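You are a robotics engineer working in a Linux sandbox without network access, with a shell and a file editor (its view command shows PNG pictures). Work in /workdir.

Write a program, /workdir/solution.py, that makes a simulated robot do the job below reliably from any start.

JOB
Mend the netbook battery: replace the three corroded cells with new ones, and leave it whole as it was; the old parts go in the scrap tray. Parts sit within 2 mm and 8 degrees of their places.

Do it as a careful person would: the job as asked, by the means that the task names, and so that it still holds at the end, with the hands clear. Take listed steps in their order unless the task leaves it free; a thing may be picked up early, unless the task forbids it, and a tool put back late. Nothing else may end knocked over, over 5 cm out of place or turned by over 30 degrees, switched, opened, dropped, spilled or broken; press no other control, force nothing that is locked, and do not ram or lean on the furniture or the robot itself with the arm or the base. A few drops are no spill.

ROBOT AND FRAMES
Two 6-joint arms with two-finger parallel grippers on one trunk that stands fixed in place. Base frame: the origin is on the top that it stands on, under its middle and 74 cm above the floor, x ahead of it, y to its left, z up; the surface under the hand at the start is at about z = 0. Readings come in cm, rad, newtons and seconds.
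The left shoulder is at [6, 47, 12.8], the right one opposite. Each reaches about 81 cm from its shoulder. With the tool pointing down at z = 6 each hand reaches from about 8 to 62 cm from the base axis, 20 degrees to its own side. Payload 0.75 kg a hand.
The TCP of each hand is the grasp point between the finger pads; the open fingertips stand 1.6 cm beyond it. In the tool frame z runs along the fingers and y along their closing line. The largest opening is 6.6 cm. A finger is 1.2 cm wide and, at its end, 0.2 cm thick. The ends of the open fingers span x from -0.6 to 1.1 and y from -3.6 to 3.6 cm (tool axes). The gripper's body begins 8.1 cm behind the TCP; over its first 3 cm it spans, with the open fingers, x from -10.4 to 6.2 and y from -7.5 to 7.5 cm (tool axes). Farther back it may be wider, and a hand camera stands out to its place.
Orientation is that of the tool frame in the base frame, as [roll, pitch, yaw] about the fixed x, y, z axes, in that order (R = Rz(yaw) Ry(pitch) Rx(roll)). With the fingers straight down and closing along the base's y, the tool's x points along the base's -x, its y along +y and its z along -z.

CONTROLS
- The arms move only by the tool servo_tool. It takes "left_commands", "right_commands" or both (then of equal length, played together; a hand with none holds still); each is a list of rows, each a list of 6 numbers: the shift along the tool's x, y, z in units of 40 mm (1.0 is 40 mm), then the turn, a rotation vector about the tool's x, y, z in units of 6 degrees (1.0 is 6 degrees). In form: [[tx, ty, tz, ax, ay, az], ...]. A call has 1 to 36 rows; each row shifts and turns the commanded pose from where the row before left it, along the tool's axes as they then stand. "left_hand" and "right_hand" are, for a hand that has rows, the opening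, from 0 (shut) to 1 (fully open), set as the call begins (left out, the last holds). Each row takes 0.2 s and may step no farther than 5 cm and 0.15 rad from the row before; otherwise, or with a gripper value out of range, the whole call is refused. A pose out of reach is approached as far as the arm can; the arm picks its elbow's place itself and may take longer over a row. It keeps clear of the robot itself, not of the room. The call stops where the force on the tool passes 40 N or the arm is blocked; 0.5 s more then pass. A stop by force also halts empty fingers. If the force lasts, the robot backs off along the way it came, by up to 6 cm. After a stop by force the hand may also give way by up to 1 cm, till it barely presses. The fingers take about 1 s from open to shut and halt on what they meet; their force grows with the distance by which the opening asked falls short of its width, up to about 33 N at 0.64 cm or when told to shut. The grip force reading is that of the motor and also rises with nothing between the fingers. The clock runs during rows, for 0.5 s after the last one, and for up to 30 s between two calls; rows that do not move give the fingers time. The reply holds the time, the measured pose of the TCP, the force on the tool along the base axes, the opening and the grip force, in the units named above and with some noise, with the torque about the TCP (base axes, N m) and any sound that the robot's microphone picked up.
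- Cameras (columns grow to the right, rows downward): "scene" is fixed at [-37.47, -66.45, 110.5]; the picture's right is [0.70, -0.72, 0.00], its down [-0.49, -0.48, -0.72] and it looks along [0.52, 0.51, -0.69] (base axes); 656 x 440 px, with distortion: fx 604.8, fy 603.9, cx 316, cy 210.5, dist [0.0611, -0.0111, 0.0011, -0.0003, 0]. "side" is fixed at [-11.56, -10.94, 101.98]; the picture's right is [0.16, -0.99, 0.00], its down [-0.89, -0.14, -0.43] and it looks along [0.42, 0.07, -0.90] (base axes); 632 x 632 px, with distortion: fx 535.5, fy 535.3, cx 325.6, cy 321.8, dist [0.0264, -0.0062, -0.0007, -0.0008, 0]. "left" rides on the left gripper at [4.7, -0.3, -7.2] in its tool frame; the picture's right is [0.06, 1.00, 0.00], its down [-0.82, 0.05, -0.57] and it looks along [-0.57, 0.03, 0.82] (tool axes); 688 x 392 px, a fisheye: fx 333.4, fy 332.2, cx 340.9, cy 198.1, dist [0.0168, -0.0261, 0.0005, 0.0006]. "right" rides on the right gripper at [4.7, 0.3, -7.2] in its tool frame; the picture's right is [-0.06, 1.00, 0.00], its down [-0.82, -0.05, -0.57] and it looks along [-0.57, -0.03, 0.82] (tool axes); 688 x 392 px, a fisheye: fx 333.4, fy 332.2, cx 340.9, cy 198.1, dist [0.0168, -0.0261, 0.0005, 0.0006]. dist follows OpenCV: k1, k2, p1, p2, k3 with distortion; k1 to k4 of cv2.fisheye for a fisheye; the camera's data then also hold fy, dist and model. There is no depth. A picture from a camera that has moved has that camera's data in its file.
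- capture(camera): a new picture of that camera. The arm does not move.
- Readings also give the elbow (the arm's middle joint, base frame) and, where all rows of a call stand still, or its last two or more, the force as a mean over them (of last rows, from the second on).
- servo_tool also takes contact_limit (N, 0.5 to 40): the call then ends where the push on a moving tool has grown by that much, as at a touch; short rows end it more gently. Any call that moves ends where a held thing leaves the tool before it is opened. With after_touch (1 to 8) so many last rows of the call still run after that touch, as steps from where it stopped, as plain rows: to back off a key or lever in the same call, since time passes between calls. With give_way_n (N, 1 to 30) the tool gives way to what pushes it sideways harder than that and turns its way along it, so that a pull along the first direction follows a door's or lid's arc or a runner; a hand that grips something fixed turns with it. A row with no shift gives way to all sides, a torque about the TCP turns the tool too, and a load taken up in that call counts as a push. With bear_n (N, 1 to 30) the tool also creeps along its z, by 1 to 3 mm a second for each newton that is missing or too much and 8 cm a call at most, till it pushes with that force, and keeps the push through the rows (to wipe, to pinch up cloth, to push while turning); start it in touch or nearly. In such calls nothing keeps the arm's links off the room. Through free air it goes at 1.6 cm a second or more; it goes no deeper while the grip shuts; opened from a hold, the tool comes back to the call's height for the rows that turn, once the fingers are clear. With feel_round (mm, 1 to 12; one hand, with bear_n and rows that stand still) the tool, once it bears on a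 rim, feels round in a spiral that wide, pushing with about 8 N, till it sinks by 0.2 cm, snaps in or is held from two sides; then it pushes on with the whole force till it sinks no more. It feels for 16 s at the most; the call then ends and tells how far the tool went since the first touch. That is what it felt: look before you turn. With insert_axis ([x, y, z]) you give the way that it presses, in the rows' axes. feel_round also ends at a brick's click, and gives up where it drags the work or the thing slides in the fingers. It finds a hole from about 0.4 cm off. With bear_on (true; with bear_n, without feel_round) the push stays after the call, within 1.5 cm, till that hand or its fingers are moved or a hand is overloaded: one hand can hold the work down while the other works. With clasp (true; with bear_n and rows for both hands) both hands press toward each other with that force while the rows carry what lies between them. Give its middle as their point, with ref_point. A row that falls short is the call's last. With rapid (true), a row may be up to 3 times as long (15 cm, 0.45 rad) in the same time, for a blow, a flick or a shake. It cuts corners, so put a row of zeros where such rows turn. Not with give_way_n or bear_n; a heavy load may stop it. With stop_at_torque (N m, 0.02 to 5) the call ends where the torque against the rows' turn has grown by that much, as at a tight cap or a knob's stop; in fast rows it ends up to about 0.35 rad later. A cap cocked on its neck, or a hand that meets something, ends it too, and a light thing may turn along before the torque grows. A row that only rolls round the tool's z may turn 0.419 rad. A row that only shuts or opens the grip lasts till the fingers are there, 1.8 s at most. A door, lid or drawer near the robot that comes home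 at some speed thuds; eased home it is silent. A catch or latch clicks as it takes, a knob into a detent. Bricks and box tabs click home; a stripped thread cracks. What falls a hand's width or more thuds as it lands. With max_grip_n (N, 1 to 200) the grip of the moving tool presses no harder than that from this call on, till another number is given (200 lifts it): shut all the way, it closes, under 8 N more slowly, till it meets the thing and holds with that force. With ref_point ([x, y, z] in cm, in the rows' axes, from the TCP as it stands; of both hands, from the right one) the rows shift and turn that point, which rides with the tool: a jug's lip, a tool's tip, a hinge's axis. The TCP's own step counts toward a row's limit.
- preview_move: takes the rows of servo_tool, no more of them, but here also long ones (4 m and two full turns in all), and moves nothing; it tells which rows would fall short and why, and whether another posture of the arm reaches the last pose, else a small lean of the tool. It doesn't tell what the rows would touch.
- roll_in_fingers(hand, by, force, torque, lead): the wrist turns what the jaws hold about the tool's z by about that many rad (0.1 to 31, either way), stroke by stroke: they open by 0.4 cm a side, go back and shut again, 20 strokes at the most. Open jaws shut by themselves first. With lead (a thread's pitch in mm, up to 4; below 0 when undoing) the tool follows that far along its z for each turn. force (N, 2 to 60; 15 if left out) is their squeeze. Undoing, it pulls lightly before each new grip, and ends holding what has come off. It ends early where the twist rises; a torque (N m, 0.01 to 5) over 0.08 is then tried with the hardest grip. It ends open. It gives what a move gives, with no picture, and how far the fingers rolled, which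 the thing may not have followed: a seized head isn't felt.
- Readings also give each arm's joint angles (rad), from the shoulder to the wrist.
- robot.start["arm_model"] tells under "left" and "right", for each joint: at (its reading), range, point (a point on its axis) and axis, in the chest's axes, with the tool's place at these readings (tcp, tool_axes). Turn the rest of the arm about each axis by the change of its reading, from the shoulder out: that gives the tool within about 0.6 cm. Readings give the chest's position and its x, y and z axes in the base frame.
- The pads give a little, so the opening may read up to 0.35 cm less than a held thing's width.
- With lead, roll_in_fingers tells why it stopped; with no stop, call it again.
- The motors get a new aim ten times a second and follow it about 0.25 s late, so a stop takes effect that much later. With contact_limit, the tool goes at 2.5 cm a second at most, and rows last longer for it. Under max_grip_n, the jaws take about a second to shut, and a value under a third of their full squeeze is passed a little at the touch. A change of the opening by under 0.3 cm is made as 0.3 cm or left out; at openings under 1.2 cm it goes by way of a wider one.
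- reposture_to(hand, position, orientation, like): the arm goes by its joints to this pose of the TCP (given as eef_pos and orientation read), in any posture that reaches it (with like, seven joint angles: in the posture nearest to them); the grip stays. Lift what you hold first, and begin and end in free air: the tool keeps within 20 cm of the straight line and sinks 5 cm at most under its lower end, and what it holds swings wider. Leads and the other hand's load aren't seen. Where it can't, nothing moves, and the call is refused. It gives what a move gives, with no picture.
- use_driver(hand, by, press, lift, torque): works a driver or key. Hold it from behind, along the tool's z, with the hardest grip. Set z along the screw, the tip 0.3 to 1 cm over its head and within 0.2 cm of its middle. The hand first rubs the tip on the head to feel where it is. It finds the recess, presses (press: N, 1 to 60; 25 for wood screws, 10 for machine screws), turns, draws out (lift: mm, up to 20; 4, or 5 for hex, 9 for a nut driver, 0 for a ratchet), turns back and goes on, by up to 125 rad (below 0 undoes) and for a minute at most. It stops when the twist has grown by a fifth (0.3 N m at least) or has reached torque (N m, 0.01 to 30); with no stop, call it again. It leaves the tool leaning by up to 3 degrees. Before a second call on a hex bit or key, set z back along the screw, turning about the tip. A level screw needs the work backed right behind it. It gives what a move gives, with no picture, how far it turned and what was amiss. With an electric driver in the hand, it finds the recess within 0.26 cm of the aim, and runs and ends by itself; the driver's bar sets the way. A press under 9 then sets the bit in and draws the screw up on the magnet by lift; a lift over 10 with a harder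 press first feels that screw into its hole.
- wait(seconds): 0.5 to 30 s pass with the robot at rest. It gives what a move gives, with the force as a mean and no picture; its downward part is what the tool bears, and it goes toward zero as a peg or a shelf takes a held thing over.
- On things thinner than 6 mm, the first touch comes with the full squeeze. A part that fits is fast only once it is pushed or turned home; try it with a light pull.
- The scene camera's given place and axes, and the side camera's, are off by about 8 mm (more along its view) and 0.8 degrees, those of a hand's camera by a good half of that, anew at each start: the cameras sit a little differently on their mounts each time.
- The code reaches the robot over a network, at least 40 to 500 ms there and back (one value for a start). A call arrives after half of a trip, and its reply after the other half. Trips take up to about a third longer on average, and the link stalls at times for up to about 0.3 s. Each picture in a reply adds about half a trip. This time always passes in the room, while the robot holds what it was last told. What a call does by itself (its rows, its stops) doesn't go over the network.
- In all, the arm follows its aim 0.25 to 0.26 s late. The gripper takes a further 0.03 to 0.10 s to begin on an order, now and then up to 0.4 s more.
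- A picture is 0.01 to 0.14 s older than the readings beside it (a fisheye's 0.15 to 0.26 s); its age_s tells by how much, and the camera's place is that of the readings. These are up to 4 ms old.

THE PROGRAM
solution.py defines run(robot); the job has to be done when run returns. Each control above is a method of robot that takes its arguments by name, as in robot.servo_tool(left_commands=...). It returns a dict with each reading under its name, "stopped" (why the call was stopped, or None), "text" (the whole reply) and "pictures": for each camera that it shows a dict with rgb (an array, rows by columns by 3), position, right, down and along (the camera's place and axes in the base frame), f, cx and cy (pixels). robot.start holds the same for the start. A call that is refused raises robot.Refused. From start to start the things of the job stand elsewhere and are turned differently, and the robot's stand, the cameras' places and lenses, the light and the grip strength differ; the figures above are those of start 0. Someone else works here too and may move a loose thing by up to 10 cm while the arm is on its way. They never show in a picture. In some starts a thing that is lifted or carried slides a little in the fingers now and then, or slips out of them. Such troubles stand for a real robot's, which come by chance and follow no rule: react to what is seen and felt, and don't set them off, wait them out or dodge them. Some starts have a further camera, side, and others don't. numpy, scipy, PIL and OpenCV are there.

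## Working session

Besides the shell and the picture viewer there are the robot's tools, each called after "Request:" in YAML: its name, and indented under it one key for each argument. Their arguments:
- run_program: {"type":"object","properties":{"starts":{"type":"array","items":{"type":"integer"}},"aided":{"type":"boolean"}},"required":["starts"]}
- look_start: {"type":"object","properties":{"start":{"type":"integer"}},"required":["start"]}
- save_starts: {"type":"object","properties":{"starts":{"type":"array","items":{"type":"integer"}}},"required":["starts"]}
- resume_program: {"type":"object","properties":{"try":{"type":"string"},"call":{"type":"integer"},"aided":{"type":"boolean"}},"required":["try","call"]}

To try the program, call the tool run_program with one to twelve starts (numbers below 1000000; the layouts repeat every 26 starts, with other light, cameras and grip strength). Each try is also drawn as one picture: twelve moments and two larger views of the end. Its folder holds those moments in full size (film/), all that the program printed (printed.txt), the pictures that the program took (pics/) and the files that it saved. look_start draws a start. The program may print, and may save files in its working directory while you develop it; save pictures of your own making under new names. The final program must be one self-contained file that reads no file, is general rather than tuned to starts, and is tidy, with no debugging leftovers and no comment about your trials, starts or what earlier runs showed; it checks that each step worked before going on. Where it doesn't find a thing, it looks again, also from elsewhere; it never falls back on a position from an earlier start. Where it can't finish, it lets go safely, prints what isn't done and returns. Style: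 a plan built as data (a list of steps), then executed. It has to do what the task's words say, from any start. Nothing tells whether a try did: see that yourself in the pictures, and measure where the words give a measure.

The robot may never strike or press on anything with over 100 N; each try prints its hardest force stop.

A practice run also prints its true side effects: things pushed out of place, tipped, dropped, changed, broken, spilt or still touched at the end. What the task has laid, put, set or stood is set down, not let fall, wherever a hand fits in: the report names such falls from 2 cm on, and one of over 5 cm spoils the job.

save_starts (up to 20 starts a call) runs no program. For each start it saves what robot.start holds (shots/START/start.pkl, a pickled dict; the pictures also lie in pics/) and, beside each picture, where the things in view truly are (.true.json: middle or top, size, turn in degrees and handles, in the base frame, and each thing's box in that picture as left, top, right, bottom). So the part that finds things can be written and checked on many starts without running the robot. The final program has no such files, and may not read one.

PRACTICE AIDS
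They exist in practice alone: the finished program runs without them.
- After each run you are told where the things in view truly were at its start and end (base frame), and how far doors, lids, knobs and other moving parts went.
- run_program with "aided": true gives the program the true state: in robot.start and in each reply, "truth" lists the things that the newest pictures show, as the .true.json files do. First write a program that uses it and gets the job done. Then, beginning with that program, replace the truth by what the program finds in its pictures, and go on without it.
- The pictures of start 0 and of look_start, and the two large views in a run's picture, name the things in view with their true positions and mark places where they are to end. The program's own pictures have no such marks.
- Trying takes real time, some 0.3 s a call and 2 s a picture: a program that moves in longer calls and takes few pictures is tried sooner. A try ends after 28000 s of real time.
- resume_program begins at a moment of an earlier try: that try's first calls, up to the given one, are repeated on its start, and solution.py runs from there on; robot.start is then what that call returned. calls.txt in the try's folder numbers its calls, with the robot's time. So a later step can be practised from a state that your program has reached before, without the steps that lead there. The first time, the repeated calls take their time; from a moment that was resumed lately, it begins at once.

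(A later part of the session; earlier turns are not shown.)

View /workdir/view/a.png

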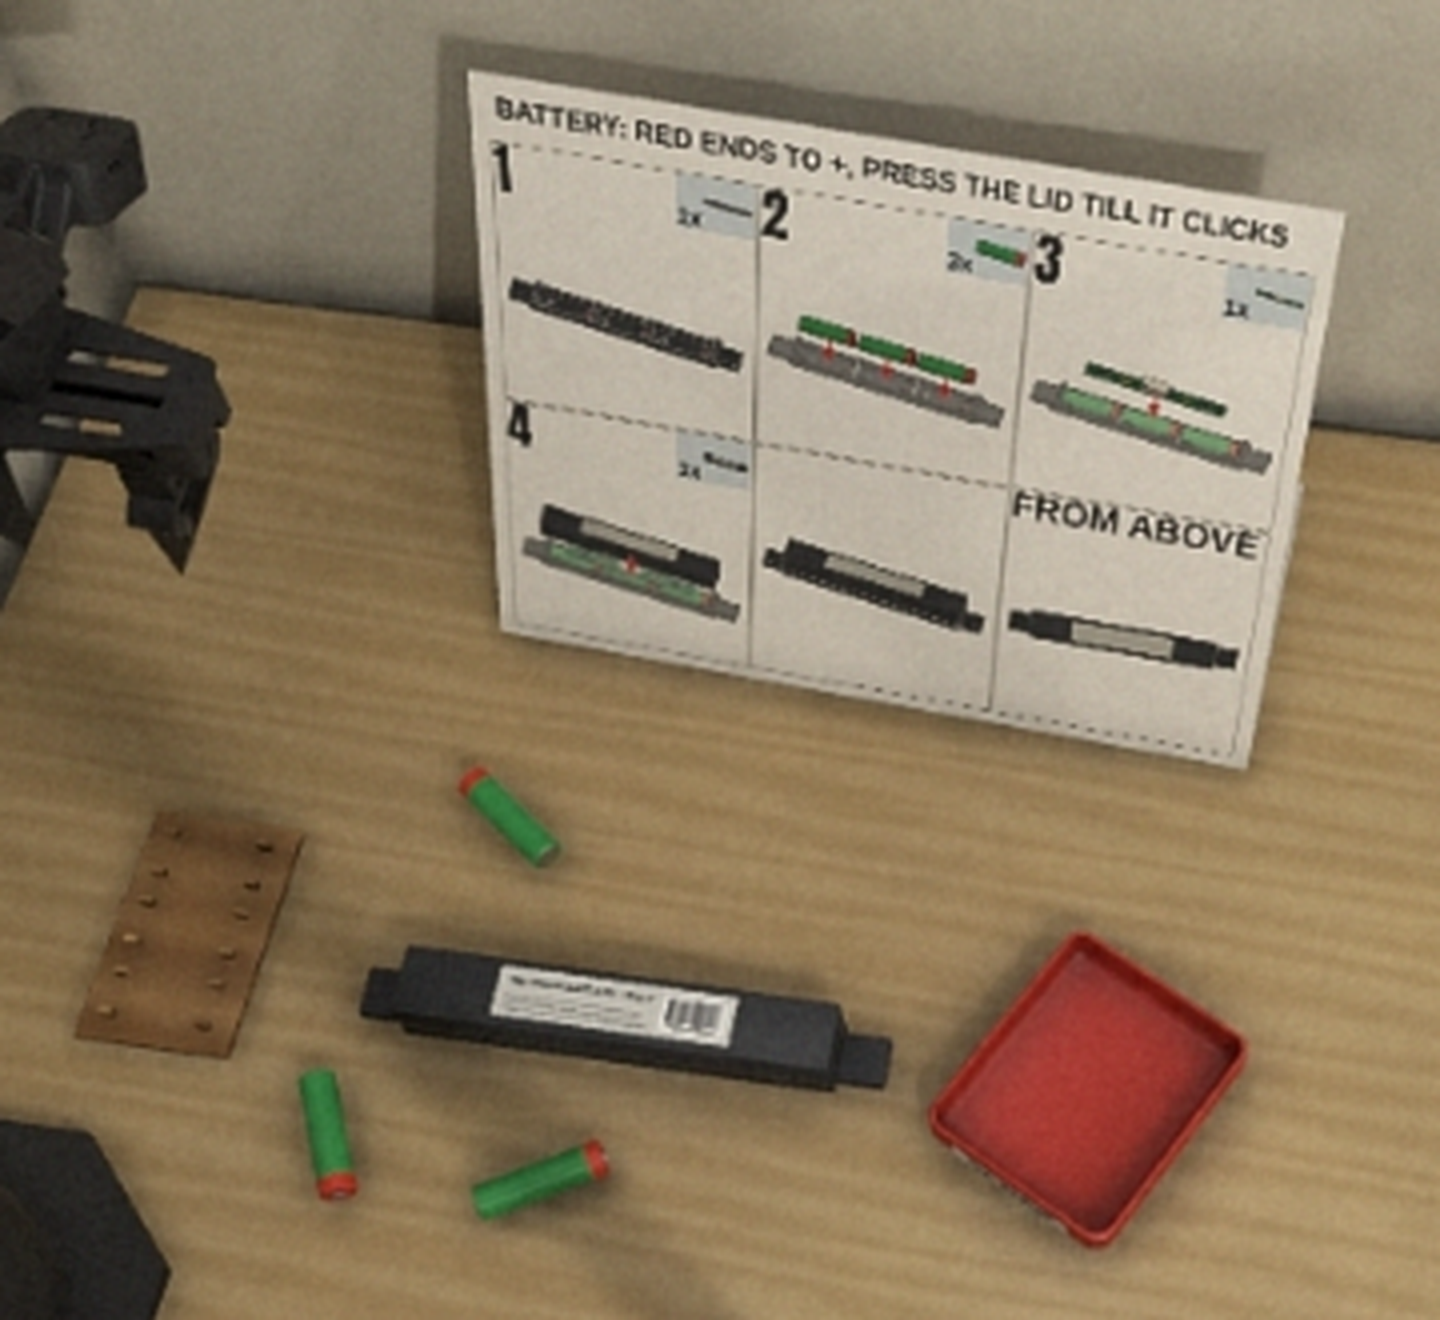

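View /workdir/view/b.png

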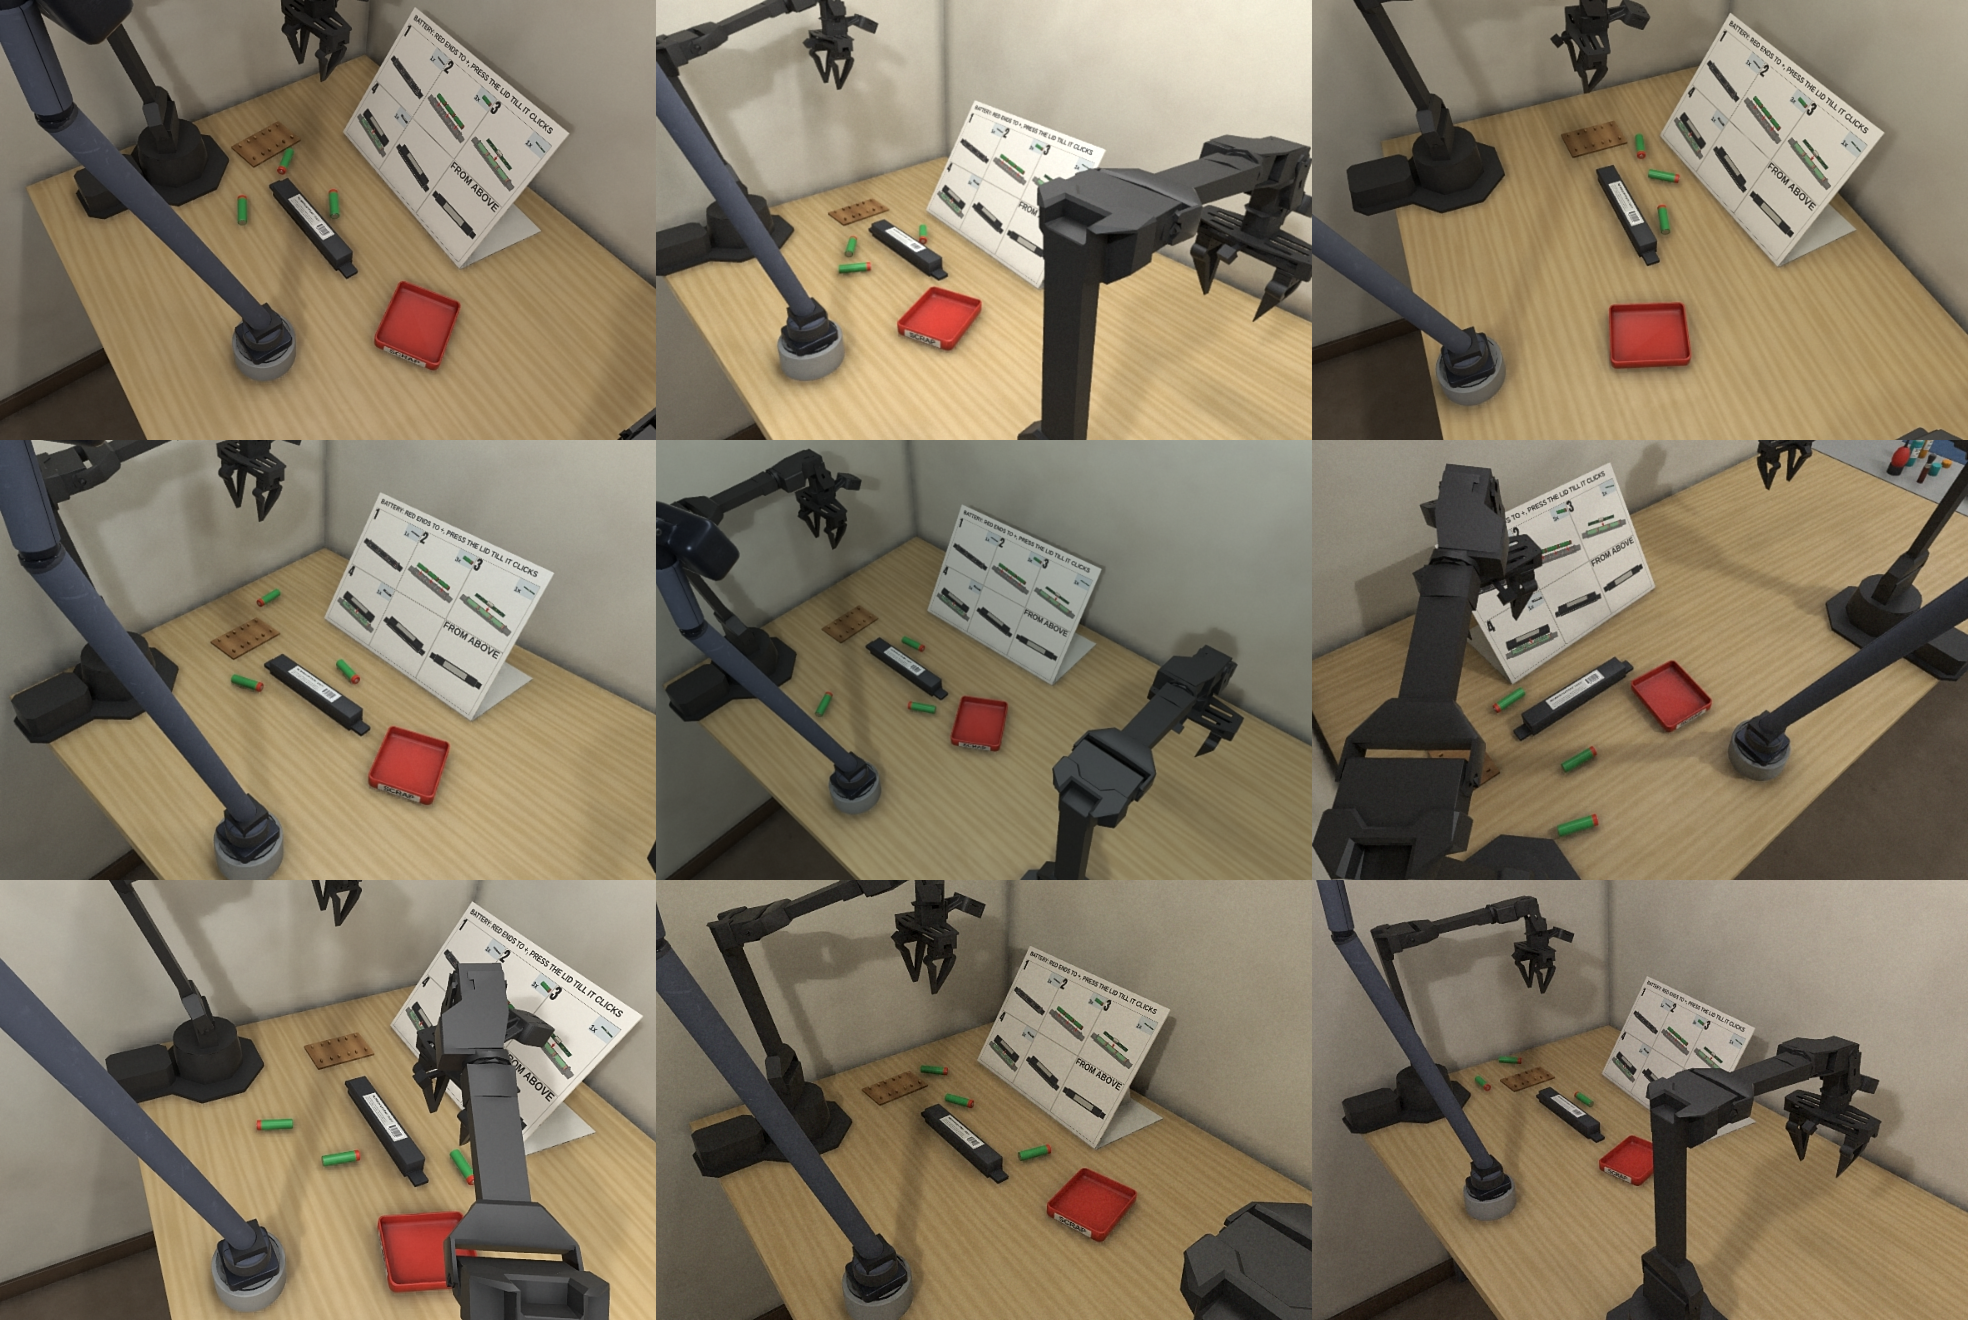

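```bash
cd /workdir; mkdir -p dev; cat > dev/base.py <<'EOF'
import os, pickle, time
import numpy as np, cv2
from scipy.spatial.transform import Rotation as Rot
np.set_printoptions(precision=2, suppress=True, linewidth=160)

def rpy(o): return Rot.from_euler('xyz', o).as_matrix()
def rotz(d): return Rot.from_euler('z', d, degrees=True).as_matrix()
def roty(d): return Rot.from_euler('y', d, degrees=True).as_matrix()
def rotx(d): return Rot.from_euler('x', d, degrees=True).as_matrix()
DOWN = np.diag([-1., 1., -1.])
def down(yaw): return rotz(yaw) @ DOWN

class Arm:
    def __init__(s, robot, side, st):
        s.robot, s.side, s.st = robot, side, st
        s.pc, s.Rc = s.p.copy(), s.R.copy()
    @property
    def p(s): return np.array(s.st['r'][s.side + '_eef_pos'], float)
    @property
    def R(s): return rpy(s.st['r'][s.side + '_orientation'])
    @property
    def F(s): return np.array(s.st['r'][s.side + '_contact_force'], float)
    @property
    def w(s): return s.st['r'][s.side + '_opening']
    def rows(s, p0, R0, p, R, step=3.0, turn=0.12, n=None):
        rv = Rot.from_matrix(R0.T @ R).as_rotvec()
        n = n or max(1, int(np.ceil(max(np.linalg.norm(p - p0) / step, np.linalg.norm(rv) / turn))))
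        out = []
        for i in range(n):
            Ri = R0 @ Rot.from_rotvec(rv * i / n).as_matrix()
            out.append([float(v) for v in np.r_[Ri.T @ (p - p0) / n / 4, np.degrees(rv) / n / 6]])
        return out
    def send(s, rows, hand=None, **kw):
        a = {s.side + '_commands': rows}
        if hand is not None: a[s.side + '_hand'] = hand
        r = s.robot.servo_tool(**a, **kw)
        s.st['r'] = r
        return r
    def go(s, p, R=None, step=3.0, hand=None, tail=0, frm='cmd', **kw):
        p = np.array(p, float); R = s.Rc if R is None else R
        p0, R0 = (s.pc, s.Rc) if frm == 'cmd' else (s.p, s.R)
        rows = s.rows(p0, R0, p, R, step) + [[0] * 6] * tail
        while rows:
            r = s.send(rows[:36], hand, **kw); rows = rows[36:]
            if r['stopped']: break
        s.pc, s.Rc = p, R
        return r
    def show(s, tag=''):
        e = np.degrees(Rot.from_matrix(s.R @ s.Rc.T).as_rotvec())
        r = s.st['r']
        print(tag, s.side, 't', r['clock'], 'p', s.p, 'p-pc', s.p - s.pc, 'rot', e, 'F', s.F, 'w', s.w, 'g', r[s.side + '_grip_force'], 'stop', r['stopped'], list(r.get('pictures', {})))
EOF
cat > dev/e1.py <<'EOF'
def run(robot):
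    print(os.getcwd(), os.listdir('.'))
    print([a for a in dir(robot) if not a.startswith('_')])
    st = {'r': robot.start}
    L = Arm(robot, 'left', st)
    L.show('start')
    r = L.go([25.6, 22, 22], down(0)); L.show('a'); print(r['text']); print(r.keys())
    r = L.send([[0]*6]); L.show('zero')
    r = L.send([[0]*6]); L.show('zero')
    r = L.send([[0]*6]); L.show('zero')
    for i in range(5):
        L.go(L.pc + [0.2,0,0]); L.show('x+2mm')
    for i in range(5):
        L.go(L.pc + [0,0.2,0]); L.show('y+2mm')
    for i in range(5):
        L.go(L.pc + [0,0,0.2]); L.show('z+2mm')
    r = robot.capture(camera='left'); print(r['text'], r.keys())
    for y in (22, 9, -3):
        for z in (22, 12):
            L.go([40, y, z], roty(-25) @ down(0)); L.show('leaflet')
            robot.capture(camera='left')
    L.go([30, 18, 20], down(0))
    L.go([25.6, 18, 12], down(90)); L.show('case')
    robot.capture(camera='left')
    L.go([25.6, 18, 7], down(90)); L.show('case')
    robot.capture(camera='left')
    L.go([25.6, 5, 7], down(90)); L.show('case')
    robot.capture(camera='left')
    L.go([25.6, 18, 12], down(0)); L.show('case')
    L.go([22, 18, 7], down(0)); L.show('case')
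    robot.capture(camera='left')
    L.go([22, 10, 5], roty(-20) @ down(0)); L.show('case')
    robot.capture(camera='left')
EOF
cat dev/base.py dev/e1.py > solution.py
```

```text
(no output)
```

Request:
run_program:
  starts: [0]
  aided: true

```text
start 0: the program ran to its end; ended at 50 s after 44 calls; force stops 0; side effects: none; picture: runs/003_start0/film.png
truly, at the start (base frame, cm): green cell middle [36.2, 26.8, 0.9], turned 53.0 degrees; green cell middle [17.1, 20.0, 0.9], turned -59.0 degrees; green cell middle [17.7, 31.1, 0.9], turned -153.0 degrees; battery lid middle [25.6, 18.0, 2.2], turned -90.0 degrees; scrap tray top [25.5, -5.8, 0.4], turned -118.0 degrees; cell rest middle [27.6, 41.5, 0.7], turned -90.0 degrees; battery case middle [25.6, 18.0, 1.4], turned -90.0 degrees; battery leaflet middle [56.0, 8.8, 13.3], turned -94.0 degrees
truly, at the end (base frame, cm): green cell middle [36.2, 26.8, 0.9], turned 53.0 degrees; green cell middle [17.1, 20.0, 0.9], turned -59.0 degrees; green cell middle [17.7, 31.1, 0.9], turned -153.0 degrees; battery lid middle [25.6, 18.0, 2.2], turned -90.0 degrees; scrap tray top [25.5, -5.8, 0.4], turned -118.0 degrees; battery case middle [25.6, 18.0, 1.4], turned -90.0 degrees; scrap tray middle [25.5, -5.8, 1.2], turned -118.0 degrees; cell rest middle [27.6, 41.5, 0.7], turned -90.0 degrees; battery leaflet middle [56.0, 8.8, 13.3], turned -94.0 degrees
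[ 7.4 -9.3  3.6] w 6.6 g 0.1 stop None []
y+2mm left t 14.9 p [26.75 22.71 21.81] p-pc [ 0.15 -0.29 -0.19] rot [ 0.61  0.11 -0.09] F [ 7.6 -8.9  4. ] w 6.6 g 0.2 stop None []
z+2mm left t 15.8 p [26.78 22.75 21.87] p-pc [ 0.18 -0.25 -0.33] rot [ 0.49  0.11 -0.09] F [ 8.1 -9.5  1. ] w 6.6 g 0.1 stop None []
z+2mm left t 16.8 p [26.67 22.91 21.91] p-pc [ 0.07 -0.09 -0.49] rot [ 0.78  0.34 -0.09] F [ 4.5 -4.2 -2.9] w 6.6 g 0.1 stop None []
z+2mm left t 17.8 p [26.61 22.96 21.93] p-pc [ 0.01 -0.04 -0.67] rot [ 1.01  0.46 -0.1 ] F [ 0.6 -0.3 -6.1] w 6.6 g 0.2 stop None []
z+2mm left t 18.8 p [26.61 22.98 22.1 ] p-pc [ 0.01 -0.02 -0.7 ] rot [ 1.01  0.46 -0.1 ] F [ 0.2 -0.6 -5.7] w 6.6 g 0.0 stop None []
z+2mm left t 19.8 p [26.62 23.   22.3 ] p-pc [ 0.02  0.   -0.7 ] rot [ 1.01  0.46 -0.04] F [ 0.5 -0.6 -6.7] w 6.6 g 0.1 stop None []
taken dict_keys(['stopped', 'text', 'taken', 'truth', 'pictures'])
leaflet left t 22.0 p [39.58 22.17 21.82] p-pc [-0.42  0.17 -0.18] rot [0.29 0.42 0.04] F [-7.8  6.1 -2.5] w 6.6 g 0.1 stop None []
leaflet left t 23.9 p [40.   22.16 12.58] p-pc [0.   0.16 0.58] rot [-0.19 -0.33  0.12] F [ 0.8 -1.   5. ] w 6.6 g 0.1 stop None []
leaflet left t 26.2 p [39.84  9.43 21.8 ] p-pc [-0.16  0.43 -0.2 ] rot [ 0.34 -0.21  0.25] F [-8.1 11.6 -5.3] w 6.6 g 0.0 stop None []
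leaflet left t 28.1 p [40.1   8.99 12.45] p-pc [ 0.1  -0.01  0.45] rot [-0.08 -0.32  0.28] F [ 0.1 -0.3  5.1] w 6.6 g 0.0 stop None []
leaflet left t 30.5 p [40.   -1.36 20.44] p-pc [ 0.    1.64 -1.56] rot [ 0.34 -0.1   0.07] F [-4.7  9.7 -1.9] w 6.6 g 0.0 stop None []
leaflet left t 32.5 p [39.97 -1.3   9.04] p-pc [-0.03  1.7  -2.96] rot [1.7  0.7  0.06] F [ 12.  -23.5   0.6] w 6.6 g 0.1 stop None []
case left t 39.0 p [25.73 19.8  10.51] p-pc [ 0.13  1.8  -1.49] rot [ 0.57 -0.21 -0.07] F [ 5.9 -6.2  1.3] w 6.6 g 0.1 stop None []
case left t 40.5 p [25.76 19.8   6.14] p-pc [ 0.16  1.8  -0.86] rot [-0.12 -0.72 -0.13] F [ 0.6 -0.7  4.4] w 6.6 g 0.0 stop None []
case left t 42.7 p [25.59  7.12  5.43] p-pc [-0.01  2.12 -1.57] rot [ 0.51 -0.49 -0.24] F [-5.8 11.  -0.4] w 6.6 g 0.0 stop None []
case left t 46.6 p [25.64 19.67 10.24] p-pc [ 0.04  1.67 -1.76] rot [ 0.61 -0.11  0.03] F [ 6.5 -9.3 -0.2] w 6.6 g 0.0 stop None []
case left t 48.0 p [22.33 19.81  6.17] p-pc [ 0.33  1.81 -0.83] rot [-0.21 -0.8   0.09] F [ 0.6 -0.7  4.4] w 6.6 g 0.0 stop None []
case left t 49.8 p [22.19 12.21  3.66] p-pc [ 0.19  2.21 -1.34] rot [0.25 0.   0.06] F [-2.8  7.4  1.8] w 6.6 g 0.1 stop None []
```

```bash
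cd /workdir; ls runs/003_start0 runs/003_start0/pics runs/003_start0/film; head -c 7000 runs/003_start0/printed.txt; cat runs/003_start0/calls.txt | cut -c1-200 | tail -25
```

```text
runs/003_start0:
calls.txt
film
film.png
pics
printed.txt
solution.py

runs/003_start0/film:
00_0s.png
01_5s.png
02_11s.png
03_11s.png
04_17s.png
05_22s.png
06_28s.png
07_35s.png
08_41s.png
09_41s.png
10_47s.png
11_50s.png

runs/003_start0/pics:
000_left.json
000_left.png
000_right.json
000_right.png
000_scene.json
000_scene.png
000_side.json
000_side.png
023_left.json
023_left.png
026_left.json
026_left.png
028_left.json
028_left.png
030_left.json
030_left.png
033_left.json
033_left.png
035_left.json
035_left.png
037_left.json
037_left.png
041_left.json
041_left.png
044_left.json
044_left.png
046_left.json
046_left.png
050_left.json
050_left.png
052_left.json
052_left.png
/workdir/runs/003_start0 ['.link', 'solution.py', 'printed.txt', 'pics']
['Refused', 'start']
start left t 0.0 p [34.91 37.65 26.92] p-pc [0. 0. 0.] rot [0. 0. 0.] F [ 0.3 -0.4 -0.3] w 6.6 g 0.1 stop None ['scene', 'right', 'left', 'side']
a left t 2.1 p [25.44 22.18 22.26] p-pc [-0.16  0.18  0.26] rot [ 0.03 -0.4   0.02] F [-1.8  1.   3.4] w 6.6 g 0.1 stop None []
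clock: 2.1
left_eef_pos: [25.44, 22.18, 22.26]
left_orientation: [3.141, 0.007, 3.142]
left_contact_force: [-1.8, 1.0, 3.4]
left_wrist_torque: [0.24, 0.13, -0.01]
left_opening: 6.6
left_grip_force: 0.1
left_joint angles: [0.909, -0.148, 0.0, 1.756, -0.005, 1.531, 0.908]
left_elbow: [6.9, 45.81, 43.39]
right_eef_pos: [39.57, -46.99, 20.37]
right_orientation: [-3.14, -0.014, -3.138]
right_contact_force: [-3.9, 0.1, -2.5]
right_wrist_torque: [0.02, -0.3, 0.01]
right_opening: 6.6
right_grip_force: 0.0
right_joint angles: [0.002, -0.066, 0.0, 1.73, -0.002, 1.492, -0.003]
right_elbow: [10.0, -47.0, 43.1]
left joints allow a turn about the tool's z of: [3.84, -2.094]
chest position: [-0.01, 0.0, 12.81]
chest axes: [[1.0, 0.0, 0.0], [0.0, 1.0, 0.0], [0.0, 0.0, 1.0]]
dict_keys(['stopped', 'text', 'clock', 'left_eef_pos', 'left_orientation', 'left_contact_force', 'left_wrist_torque', 'left_opening', 'left_grip_force', 'left_joint angles', 'left_elbow', 'right_eef_pos', 'right_orientation', 'right_contact_force', 'right_wrist_torque', 'right_opening', 'right_grip_force', 'right_joint angles', 'right_elbow', "left joints allow a turn about the tool's z of", 'chest position', 'chest axes', 'truth', 'pictures'])
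zero left t 3.1 p [25.48 22.13 22.2 ] p-pc [-0.12  0.13  0.2 ] rot [ 0.03 -0.4   0.02] F [-1.1  1.1  4.1] w 6.6 g 0.0 stop None []
zero left t 4.0 p [25.48 22.13 22.19] p-pc [-0.12  0.13  0.19] rot [ 0.03 -0.29 -0.03] F [-1.3  0.7  2.8] w 6.6 g 0.0 stop None []
zero left t 5.0 p [25.48 22.13 22.18] p-pc [-0.12  0.13  0.18] rot [ 0.03 -0.29 -0.03] F [-2.6  1.   2.2] w 6.6 g 0.1 stop None []
x+2mm left t 6.0 p [25.52 22.14 22.05] p-pc [-0.28  0.14  0.05] rot [ 0.21 -0.23  0.03] F [-4.5  5.  -3.1] w 6.6 g 0.1 stop None []
x+2mm left t 7.0 p [25.77 22.17 21.98] p-pc [-0.23  0.17 -0.02] rot [ 0.32 -0.11 -0.09] F [-5.5  6.7 -4.7] w 6.6 g 0.0 stop None []
x+2mm left t 7.9 p [26.01 22.08 21.96] p-pc [-0.19  0.08 -0.04] rot [ 0.32 -0.11 -0.09] F [-5.8  6.4 -4.8] w 6.6 g 0.0 stop None []
x+2mm left t 8.9 p [26.2  22.08 22.04] p-pc [-0.2   0.08  0.04] rot [ 0.21 -0.23 -0.09] F [-6.4  6.4 -6. ] w 6.6 g 0.0 stop None []
x+2mm left t 9.9 p [26.38 22.09 22.01] p-pc [-0.22  0.09  0.01] rot [ 0.21 -0.23  0.03] F [-6.   6.5 -5. ] w 6.6 g 0.1 stop None []
y+2mm left t 10.9 p [26.56 22.21 22.05] p-pc [-0.04  0.01  0.05] rot [ 0.21 -0.23  0.03] F [-2.3  2.3 -2.3] w 6.6 g 0.1 stop None []
y+2mm left t 12.0 p [26.64 22.27 22.05] p-pc [ 0.04 -0.13  0.05] rot [ 0.21 -0.23  0.03] F [ 2.2 -3.1  1.7] w 6.6 g 0.1 stop None []
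y+2mm left t 12.9 p [26.72 22.34 22.05] p-pc [ 0.12 -0.26  0.05] rot [ 0.21 -0.23  0.03] F [ 3.6 -5.7  3. ] w 6.6 g 0.1 stop None []
y+2mm left t 13.9 p [26.68 22.53 21.85] p-pc [ 0.08 -0.27 -0.15] rot [0.49 0.11 0.03] F [ 7.4 -9.3  3.6] w 6.6 g 0.1 stop None []
y+2mm left t 14.9 p [26.75 22.71 21.81] p-pc [ 0.15 -0.29 -0.19] rot [ 0.61  0.11 -0.09] F [ 7.6 -8.9  4. ] w 6.6 g 0.2 stop None []
z+2mm left t 15.8 p [26.78 22.75 21.87] p-pc [ 0.18 -0.25 -0.33] rot [ 0.49  0.11 -0.09] F [ 8.1 -9.5  1. ] w 6.6 g 0.1 stop None []
z+2mm left t 16.8 p [26.67 22.91 21.91] p-pc [ 0.07 -0.09 -0.49] rot [ 0.78  0.34 -0.09] F [ 4.5 -4.2 -2.9] w 6.6 g 0.1 stop None []
z+2mm left t 17.8 p [26.61 22.96 21.93] p-pc [ 0.01 -0.04 -0.67] rot [ 1.01  0.46 -0.1 ] F [ 0.6 -0.3 -6.1] w 6.6 g 0.2 stop None []
z+2mm left t 18.8 p [26.61 22.98 22.1 ] p-pc [ 0.01 -0.02 -0.7 ] rot [ 1.01  0.46 -0.1 ] F [ 0.2 -0.6 -5.7] w 6.6 g 0.0 stop None []
z+2mm left t 19.8 p [26.62 23.   22.3 ] p-pc [ 0.02  0.   -0.7 ] rot [ 1.01  0.46 -0.04] F [ 0.5 -0.6 -6.7] w 6.6 g 0.1 stop None []
taken dict_keys(['stopped', 'text', 'taken', 'truth', 'pictures'])
leaflet left t 22.0 p [39.58 22.17 21.82] p-pc [-0.42  0.17 -0.18] rot [0.29 0.42 0.04] F [-7.8  6.1 -2.5] w 6.6 g 0.1 stop None []
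leaflet left t 23.9 p [40.   22.16 12.58] p-pc [0.   0.16 0.58] rot [-0.19 -0.33  0.12] F [ 0.8 -1.   5. ] w 6.6 g 0.1 stop None []
leaflet left t 26.2 p [39.84  9.43 21.8 ] p-pc [-0.16  0.43 -0.2 ] rot [ 0.34 -0.21  0.25] F [-8.1 11.6 -5.3] w 6.6 g 0.0 stop None []
leaflet left t 28.1 p [40.1   8.99 12.45] p-pc [ 0.1  -0.01  0.45] rot [-0.08 -0.32  0.28] F [ 0.1 -0.3  5.1] w 6.6 g 0.0 stop None []
leaflet left t 30.5 p [40.   -1.36 20.44] p-pc [ 0.    1.64 -1.56] rot [ 0.34 -0.1   0.07] F [-4.7  9.7 -1.9] w 6.6 g 0.0 stop None []
leaflet left t 32.5 p [39.97 -1.3   9.04] p-pc [-0.03  1.7  -2.96] rot [1.7  0.7  0.06] F [ 12.  -23.5   0.6] w 6.6 g 0.1 stop None []
case left t 39.0 p [25.73 19.8  10.51] p-pc [ 0.13  1.8  -1.49] rot [ 0.57 -0.21 -0.07] F [ 5.9 -6.2  1.3] w 6.6 g 0.1 stop None []
case left t 40.5 p [25.76 19.8   6.14] p-pc [ 0.16  1.8  -0.86] rot [-0.12 -0.72 -0.13] F [ 0.6 -0.7  4.4] w 6.6 g 0.0 stop None []
case left t 42.7 p [25.59  7.12  5.43] p-pc [-0.01  2.12 -1.57] rot [ 0.51 -0.49 -0.24] F [-5.8 11.  -0.4] w 6.6 g 0.0 stop None []
case left t 46.6 p [25.64 19.67 10.24] p-pc [ 0.04  1.67 -1.76] rot [ 0.61 -0.11  0.03] F [ 6.5 -9.3 -0.2] w 6.6 g 0.0 stop None []
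case left t 48.0 p [22.33 19.81  6.17] p-pc [ 0.33  1.81 -0.83] rot [-0.21 -0.8   0.09] F [ 0.6 -0.7  4.4] w 6.6 g 0.0 stop None []
case left t 49.8 p [22.19 12.21  3.66] p-pc [ 0.19  2.21 -1.34] rot [0.25 0.   0.06] F [-2.8  7.4  1.8] w 6.6 g 0.1 stop None []
20 20.1 s capture
21 22.0 s servo_tool
22 22.2 s capture
23 23.9 s servo_tool
24 24.1 s capture
25 26.2 s servo_tool
26 26.4 s capture
27 28.1 s servo_tool
28 28.4 s capture
29 30.5 s servo_tool
30 30.8 s capture
31 32.5 s servo_tool
32 32.8 s capture
33 35.4 s servo_tool
34 39.0 s servo_tool
35 39.3 s capture
36 40.5 s servo_tool
37 40.8 s capture
38 42.7 s servo_tool
39 42.9 s capture
40 46.6 s servo_tool
41 48.0 s servo_tool
42 48.3 s capture
43 49.8 s servo_tool
44 50.0 s capture
```

```bash
cd /workdir; cat > dev/mont.py <<'EOF'
import sys
from PIL import Image, ImageDraw
def mont(files, out, cols=2, scale=1.0, crop=None):
    ims=[Image.open(f).convert('RGB') for f in files]
    if crop: ims=[i.crop(crop) for i in ims]
    ims=[i.resize((int(i.width*scale),int(i.height*scale)),Image.LANCZOS) for i in ims]
    w=max(i.width for i in ims); h=max(i.height for i in ims)
    W=Image.new('RGB',(w*cols,h*((len(ims)+cols-1)//cols)))
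    d=ImageDraw.Draw(W)
    for k,i in enumerate(ims):
        W.paste(i,(w*(k%cols),h*(k//cols))); d.text((w*(k%cols)+4,h*(k//cols)+4),'/'.join(files[k].split('/')[-3:]),fill=(255,255,0))
    W.save(out)
if __name__=='__main__':
    crop=None
    a=sys.argv[1:]
    if a[0].startswith('crop='): crop=tuple(int(v) for v in a[0][5:].split(',')); a=a[1:]
    mont(a[3:],a[0],int(a[1]),float(a[2]),crop)
EOF
R=runs/003_start0/pics; python3 dev/mont.py view/a.png 2 1.3 $R/0{26,28,30,33,35,37}_left.png;  python3 dev/mont.py view/b.png 2 1.3 $R/0{23,41,44,46,50,52}_left.png
```

```text
(no output)
```

View /workdir/view/a.png

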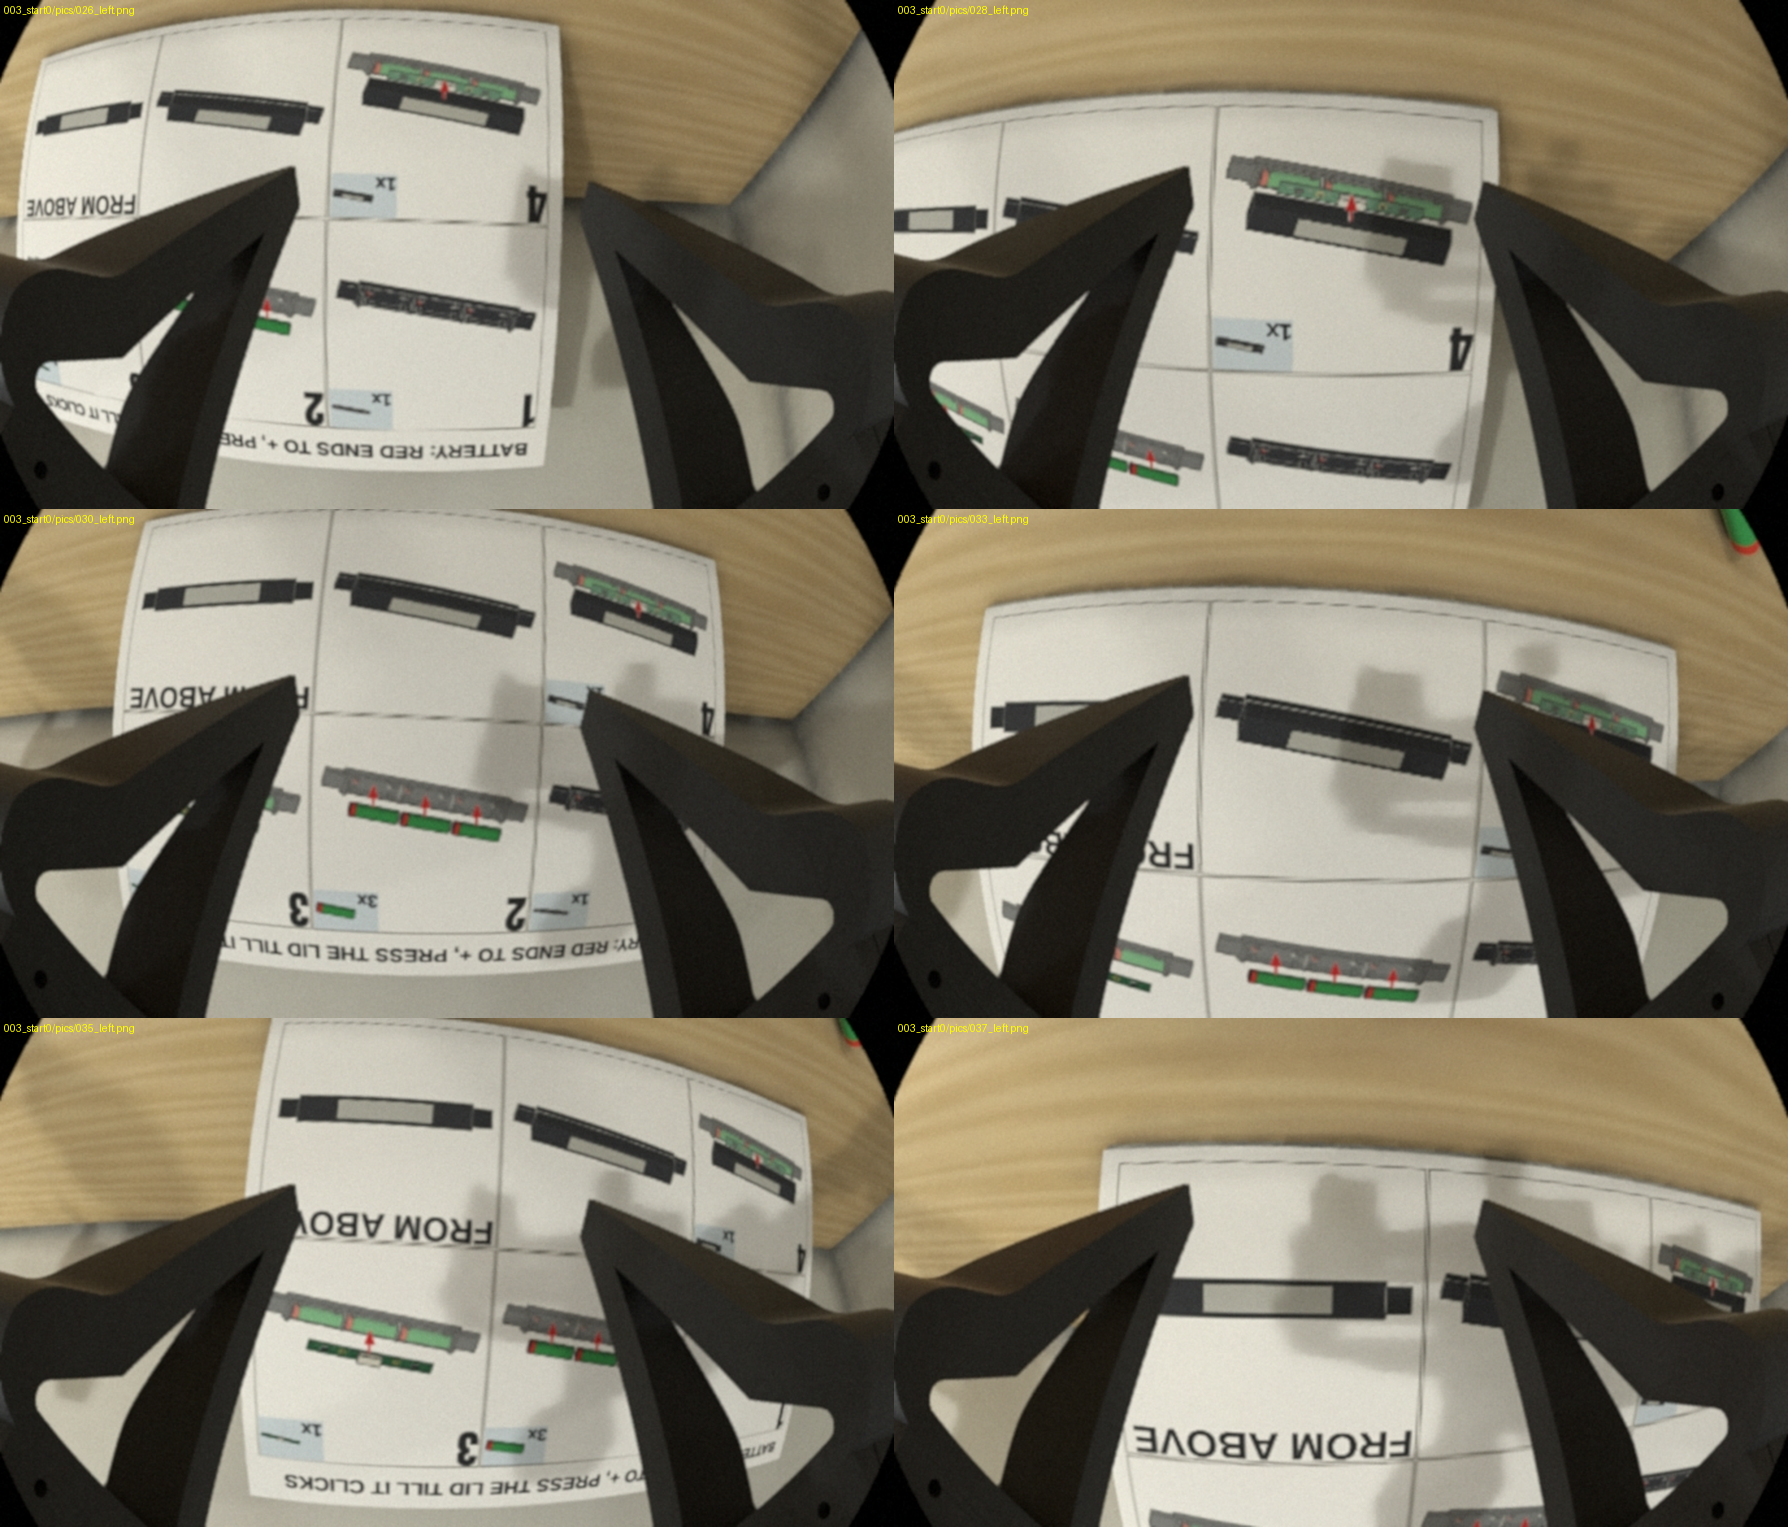

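View /workdir/view/b.png

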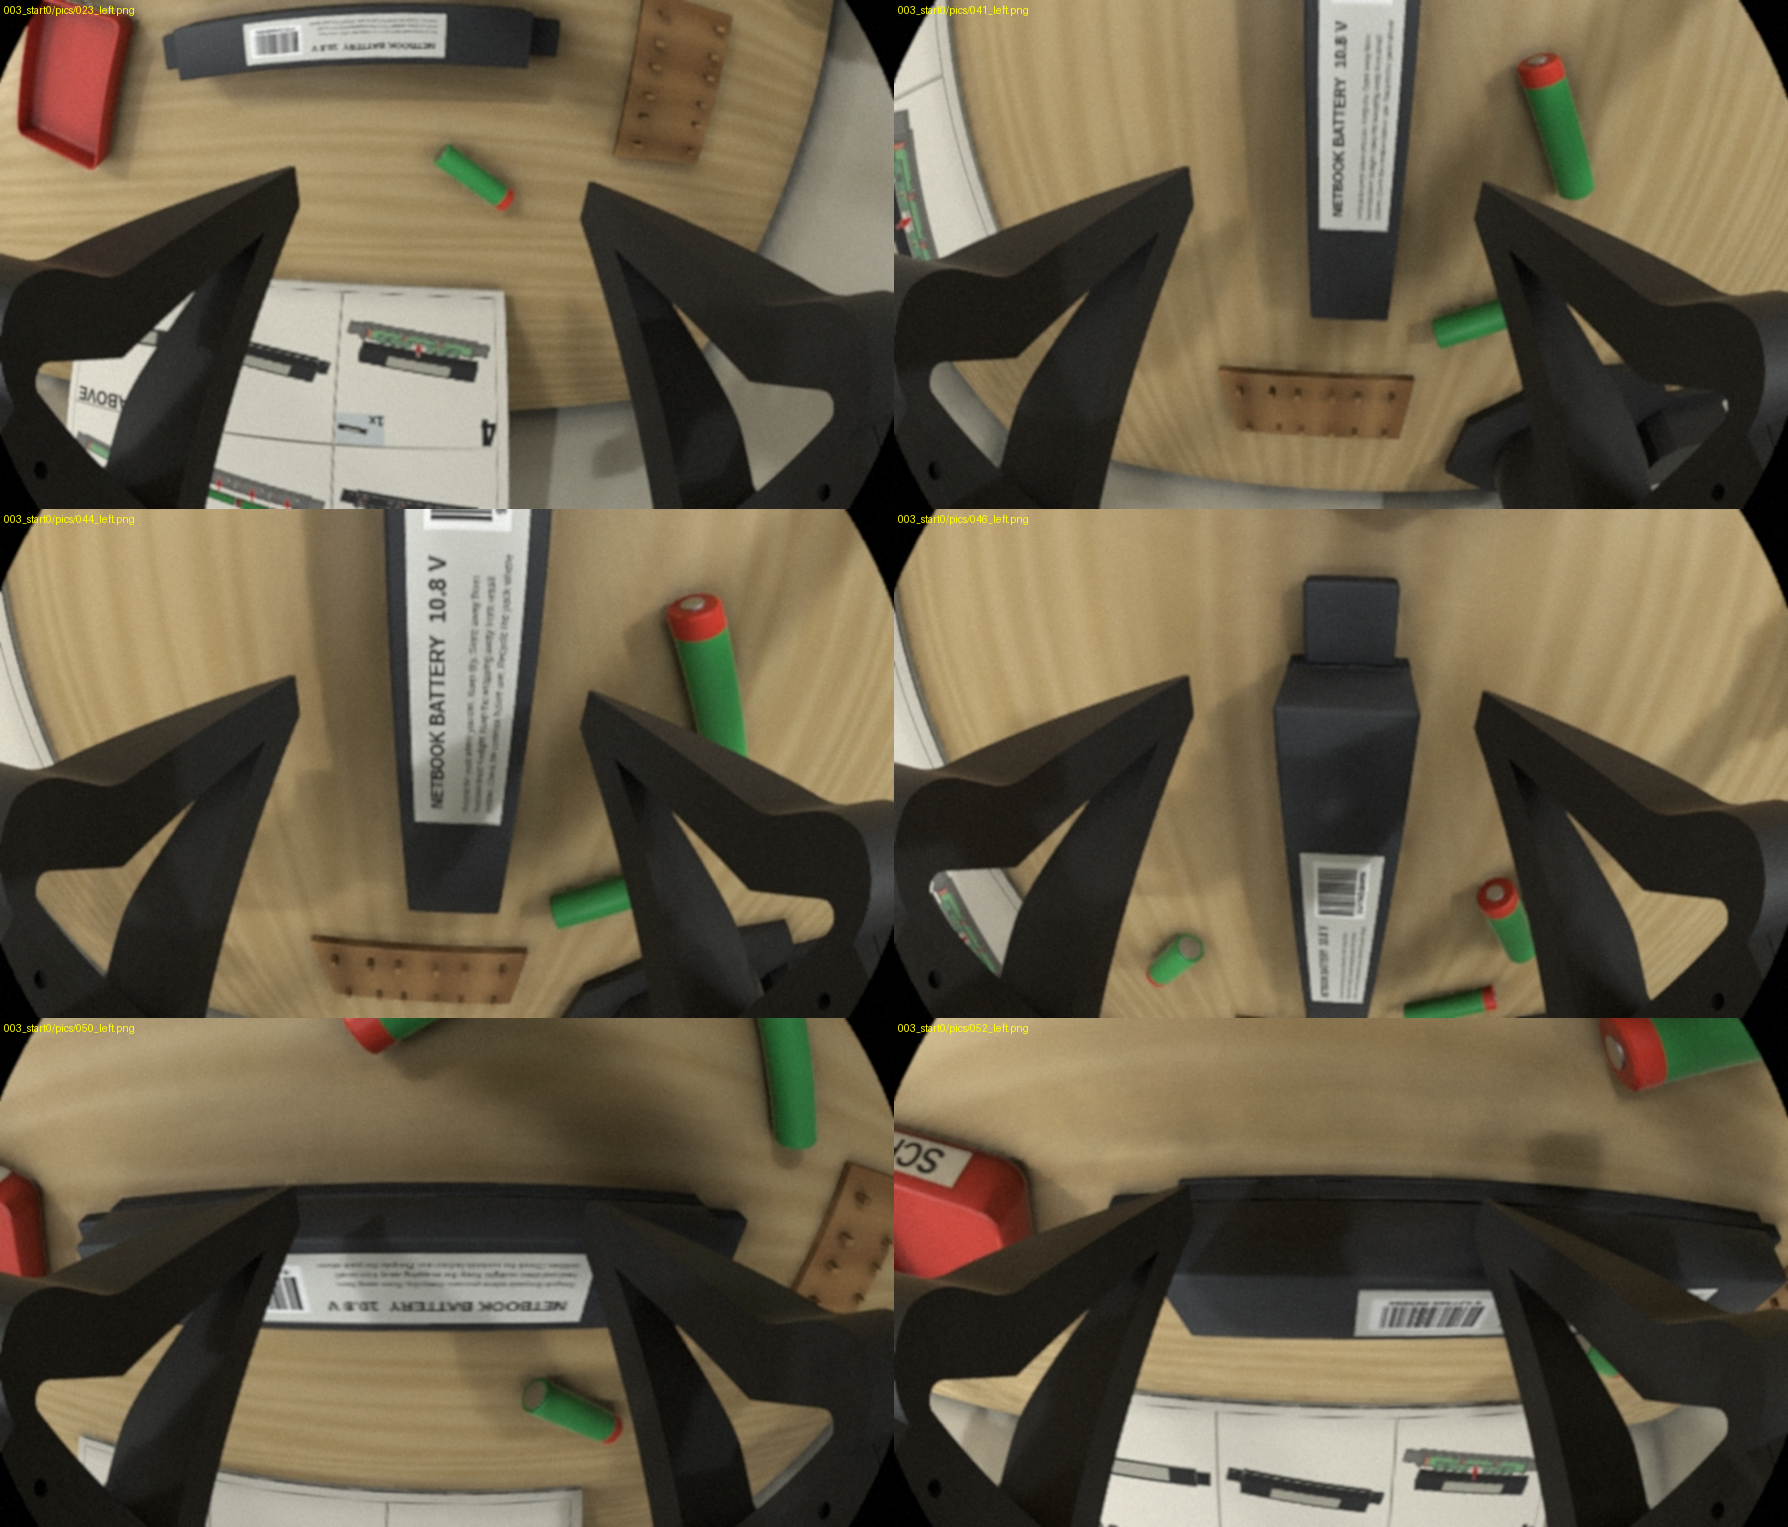

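```bash
cd /workdir; cat >> dev/base.py <<'EOF'
    def to(s, p, R=None, tol=0.1, n=4, hand=None, step=3.0, **kw):
        p = np.array(p, float); R = s.Rc if R is None else R
        for i in range(n):
            if i and np.linalg.norm(s.p - p) < tol: break
            rows = s.rows(s.p, s.R, p, R, step)
            while rows:
                r = s.send(rows[:36], hand, **kw); rows = rows[36:]
                if r['stopped']: break
            if r['stopped']: break
        s.pc, s.Rc = p, R
        return r
    def rel(s, d, n=1, hand=None, tail=0, **kw):
        v = s.R.T @ np.array(d, float) / 4 / n
        return s.send([[float(v[0]), float(v[1]), float(v[2]), 0, 0, 0]] * n + [[0] * 6] * tail, hand, **kw)
    def grip(s, w, n=5, **kw):
        return s.send([[0] * 6] * n, min(1.0, w / 6.6), **kw)
def snd(r):
    return [l for l in r['text'].split('\n') if not l.startswith(('left', 'right', 'chest', 'clock'))]
def truth(r):
    for t in r.get('truth', []): print('    T', {k: v for k, v in t.items() if k != 'box'})
EOF
cat > dev/e2.py <<'EOF'
def run(robot):
    st = {'r': robot.start}
    L = Arm(robot, 'left', st)
    L.to([25.6, 18, 12], down(90)); L.show('case')
    robot.capture(camera='left')
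    L.to([25.6, 18, 6], down(90)); L.show('case')
    robot.capture(camera='left')
    L.to([25.6, 18, 3.2], down(90)); L.show('case')
    robot.capture(camera='left')
    r = L.grip(0); L.show('grip'); print(snd(r))
    robot.capture(camera='left')
    for i in range(6):
        r = L.rel([0, 0, 0.7], n=2); L.show('up'); print(snd(r))
    robot.capture(camera='left')
    r = robot.capture(camera='side'); truth(r)
    r = robot.capture(camera='scene'); truth(r)
EOF
cat dev/base.py dev/e2.py > solution.py
```

```text
(no output)
```

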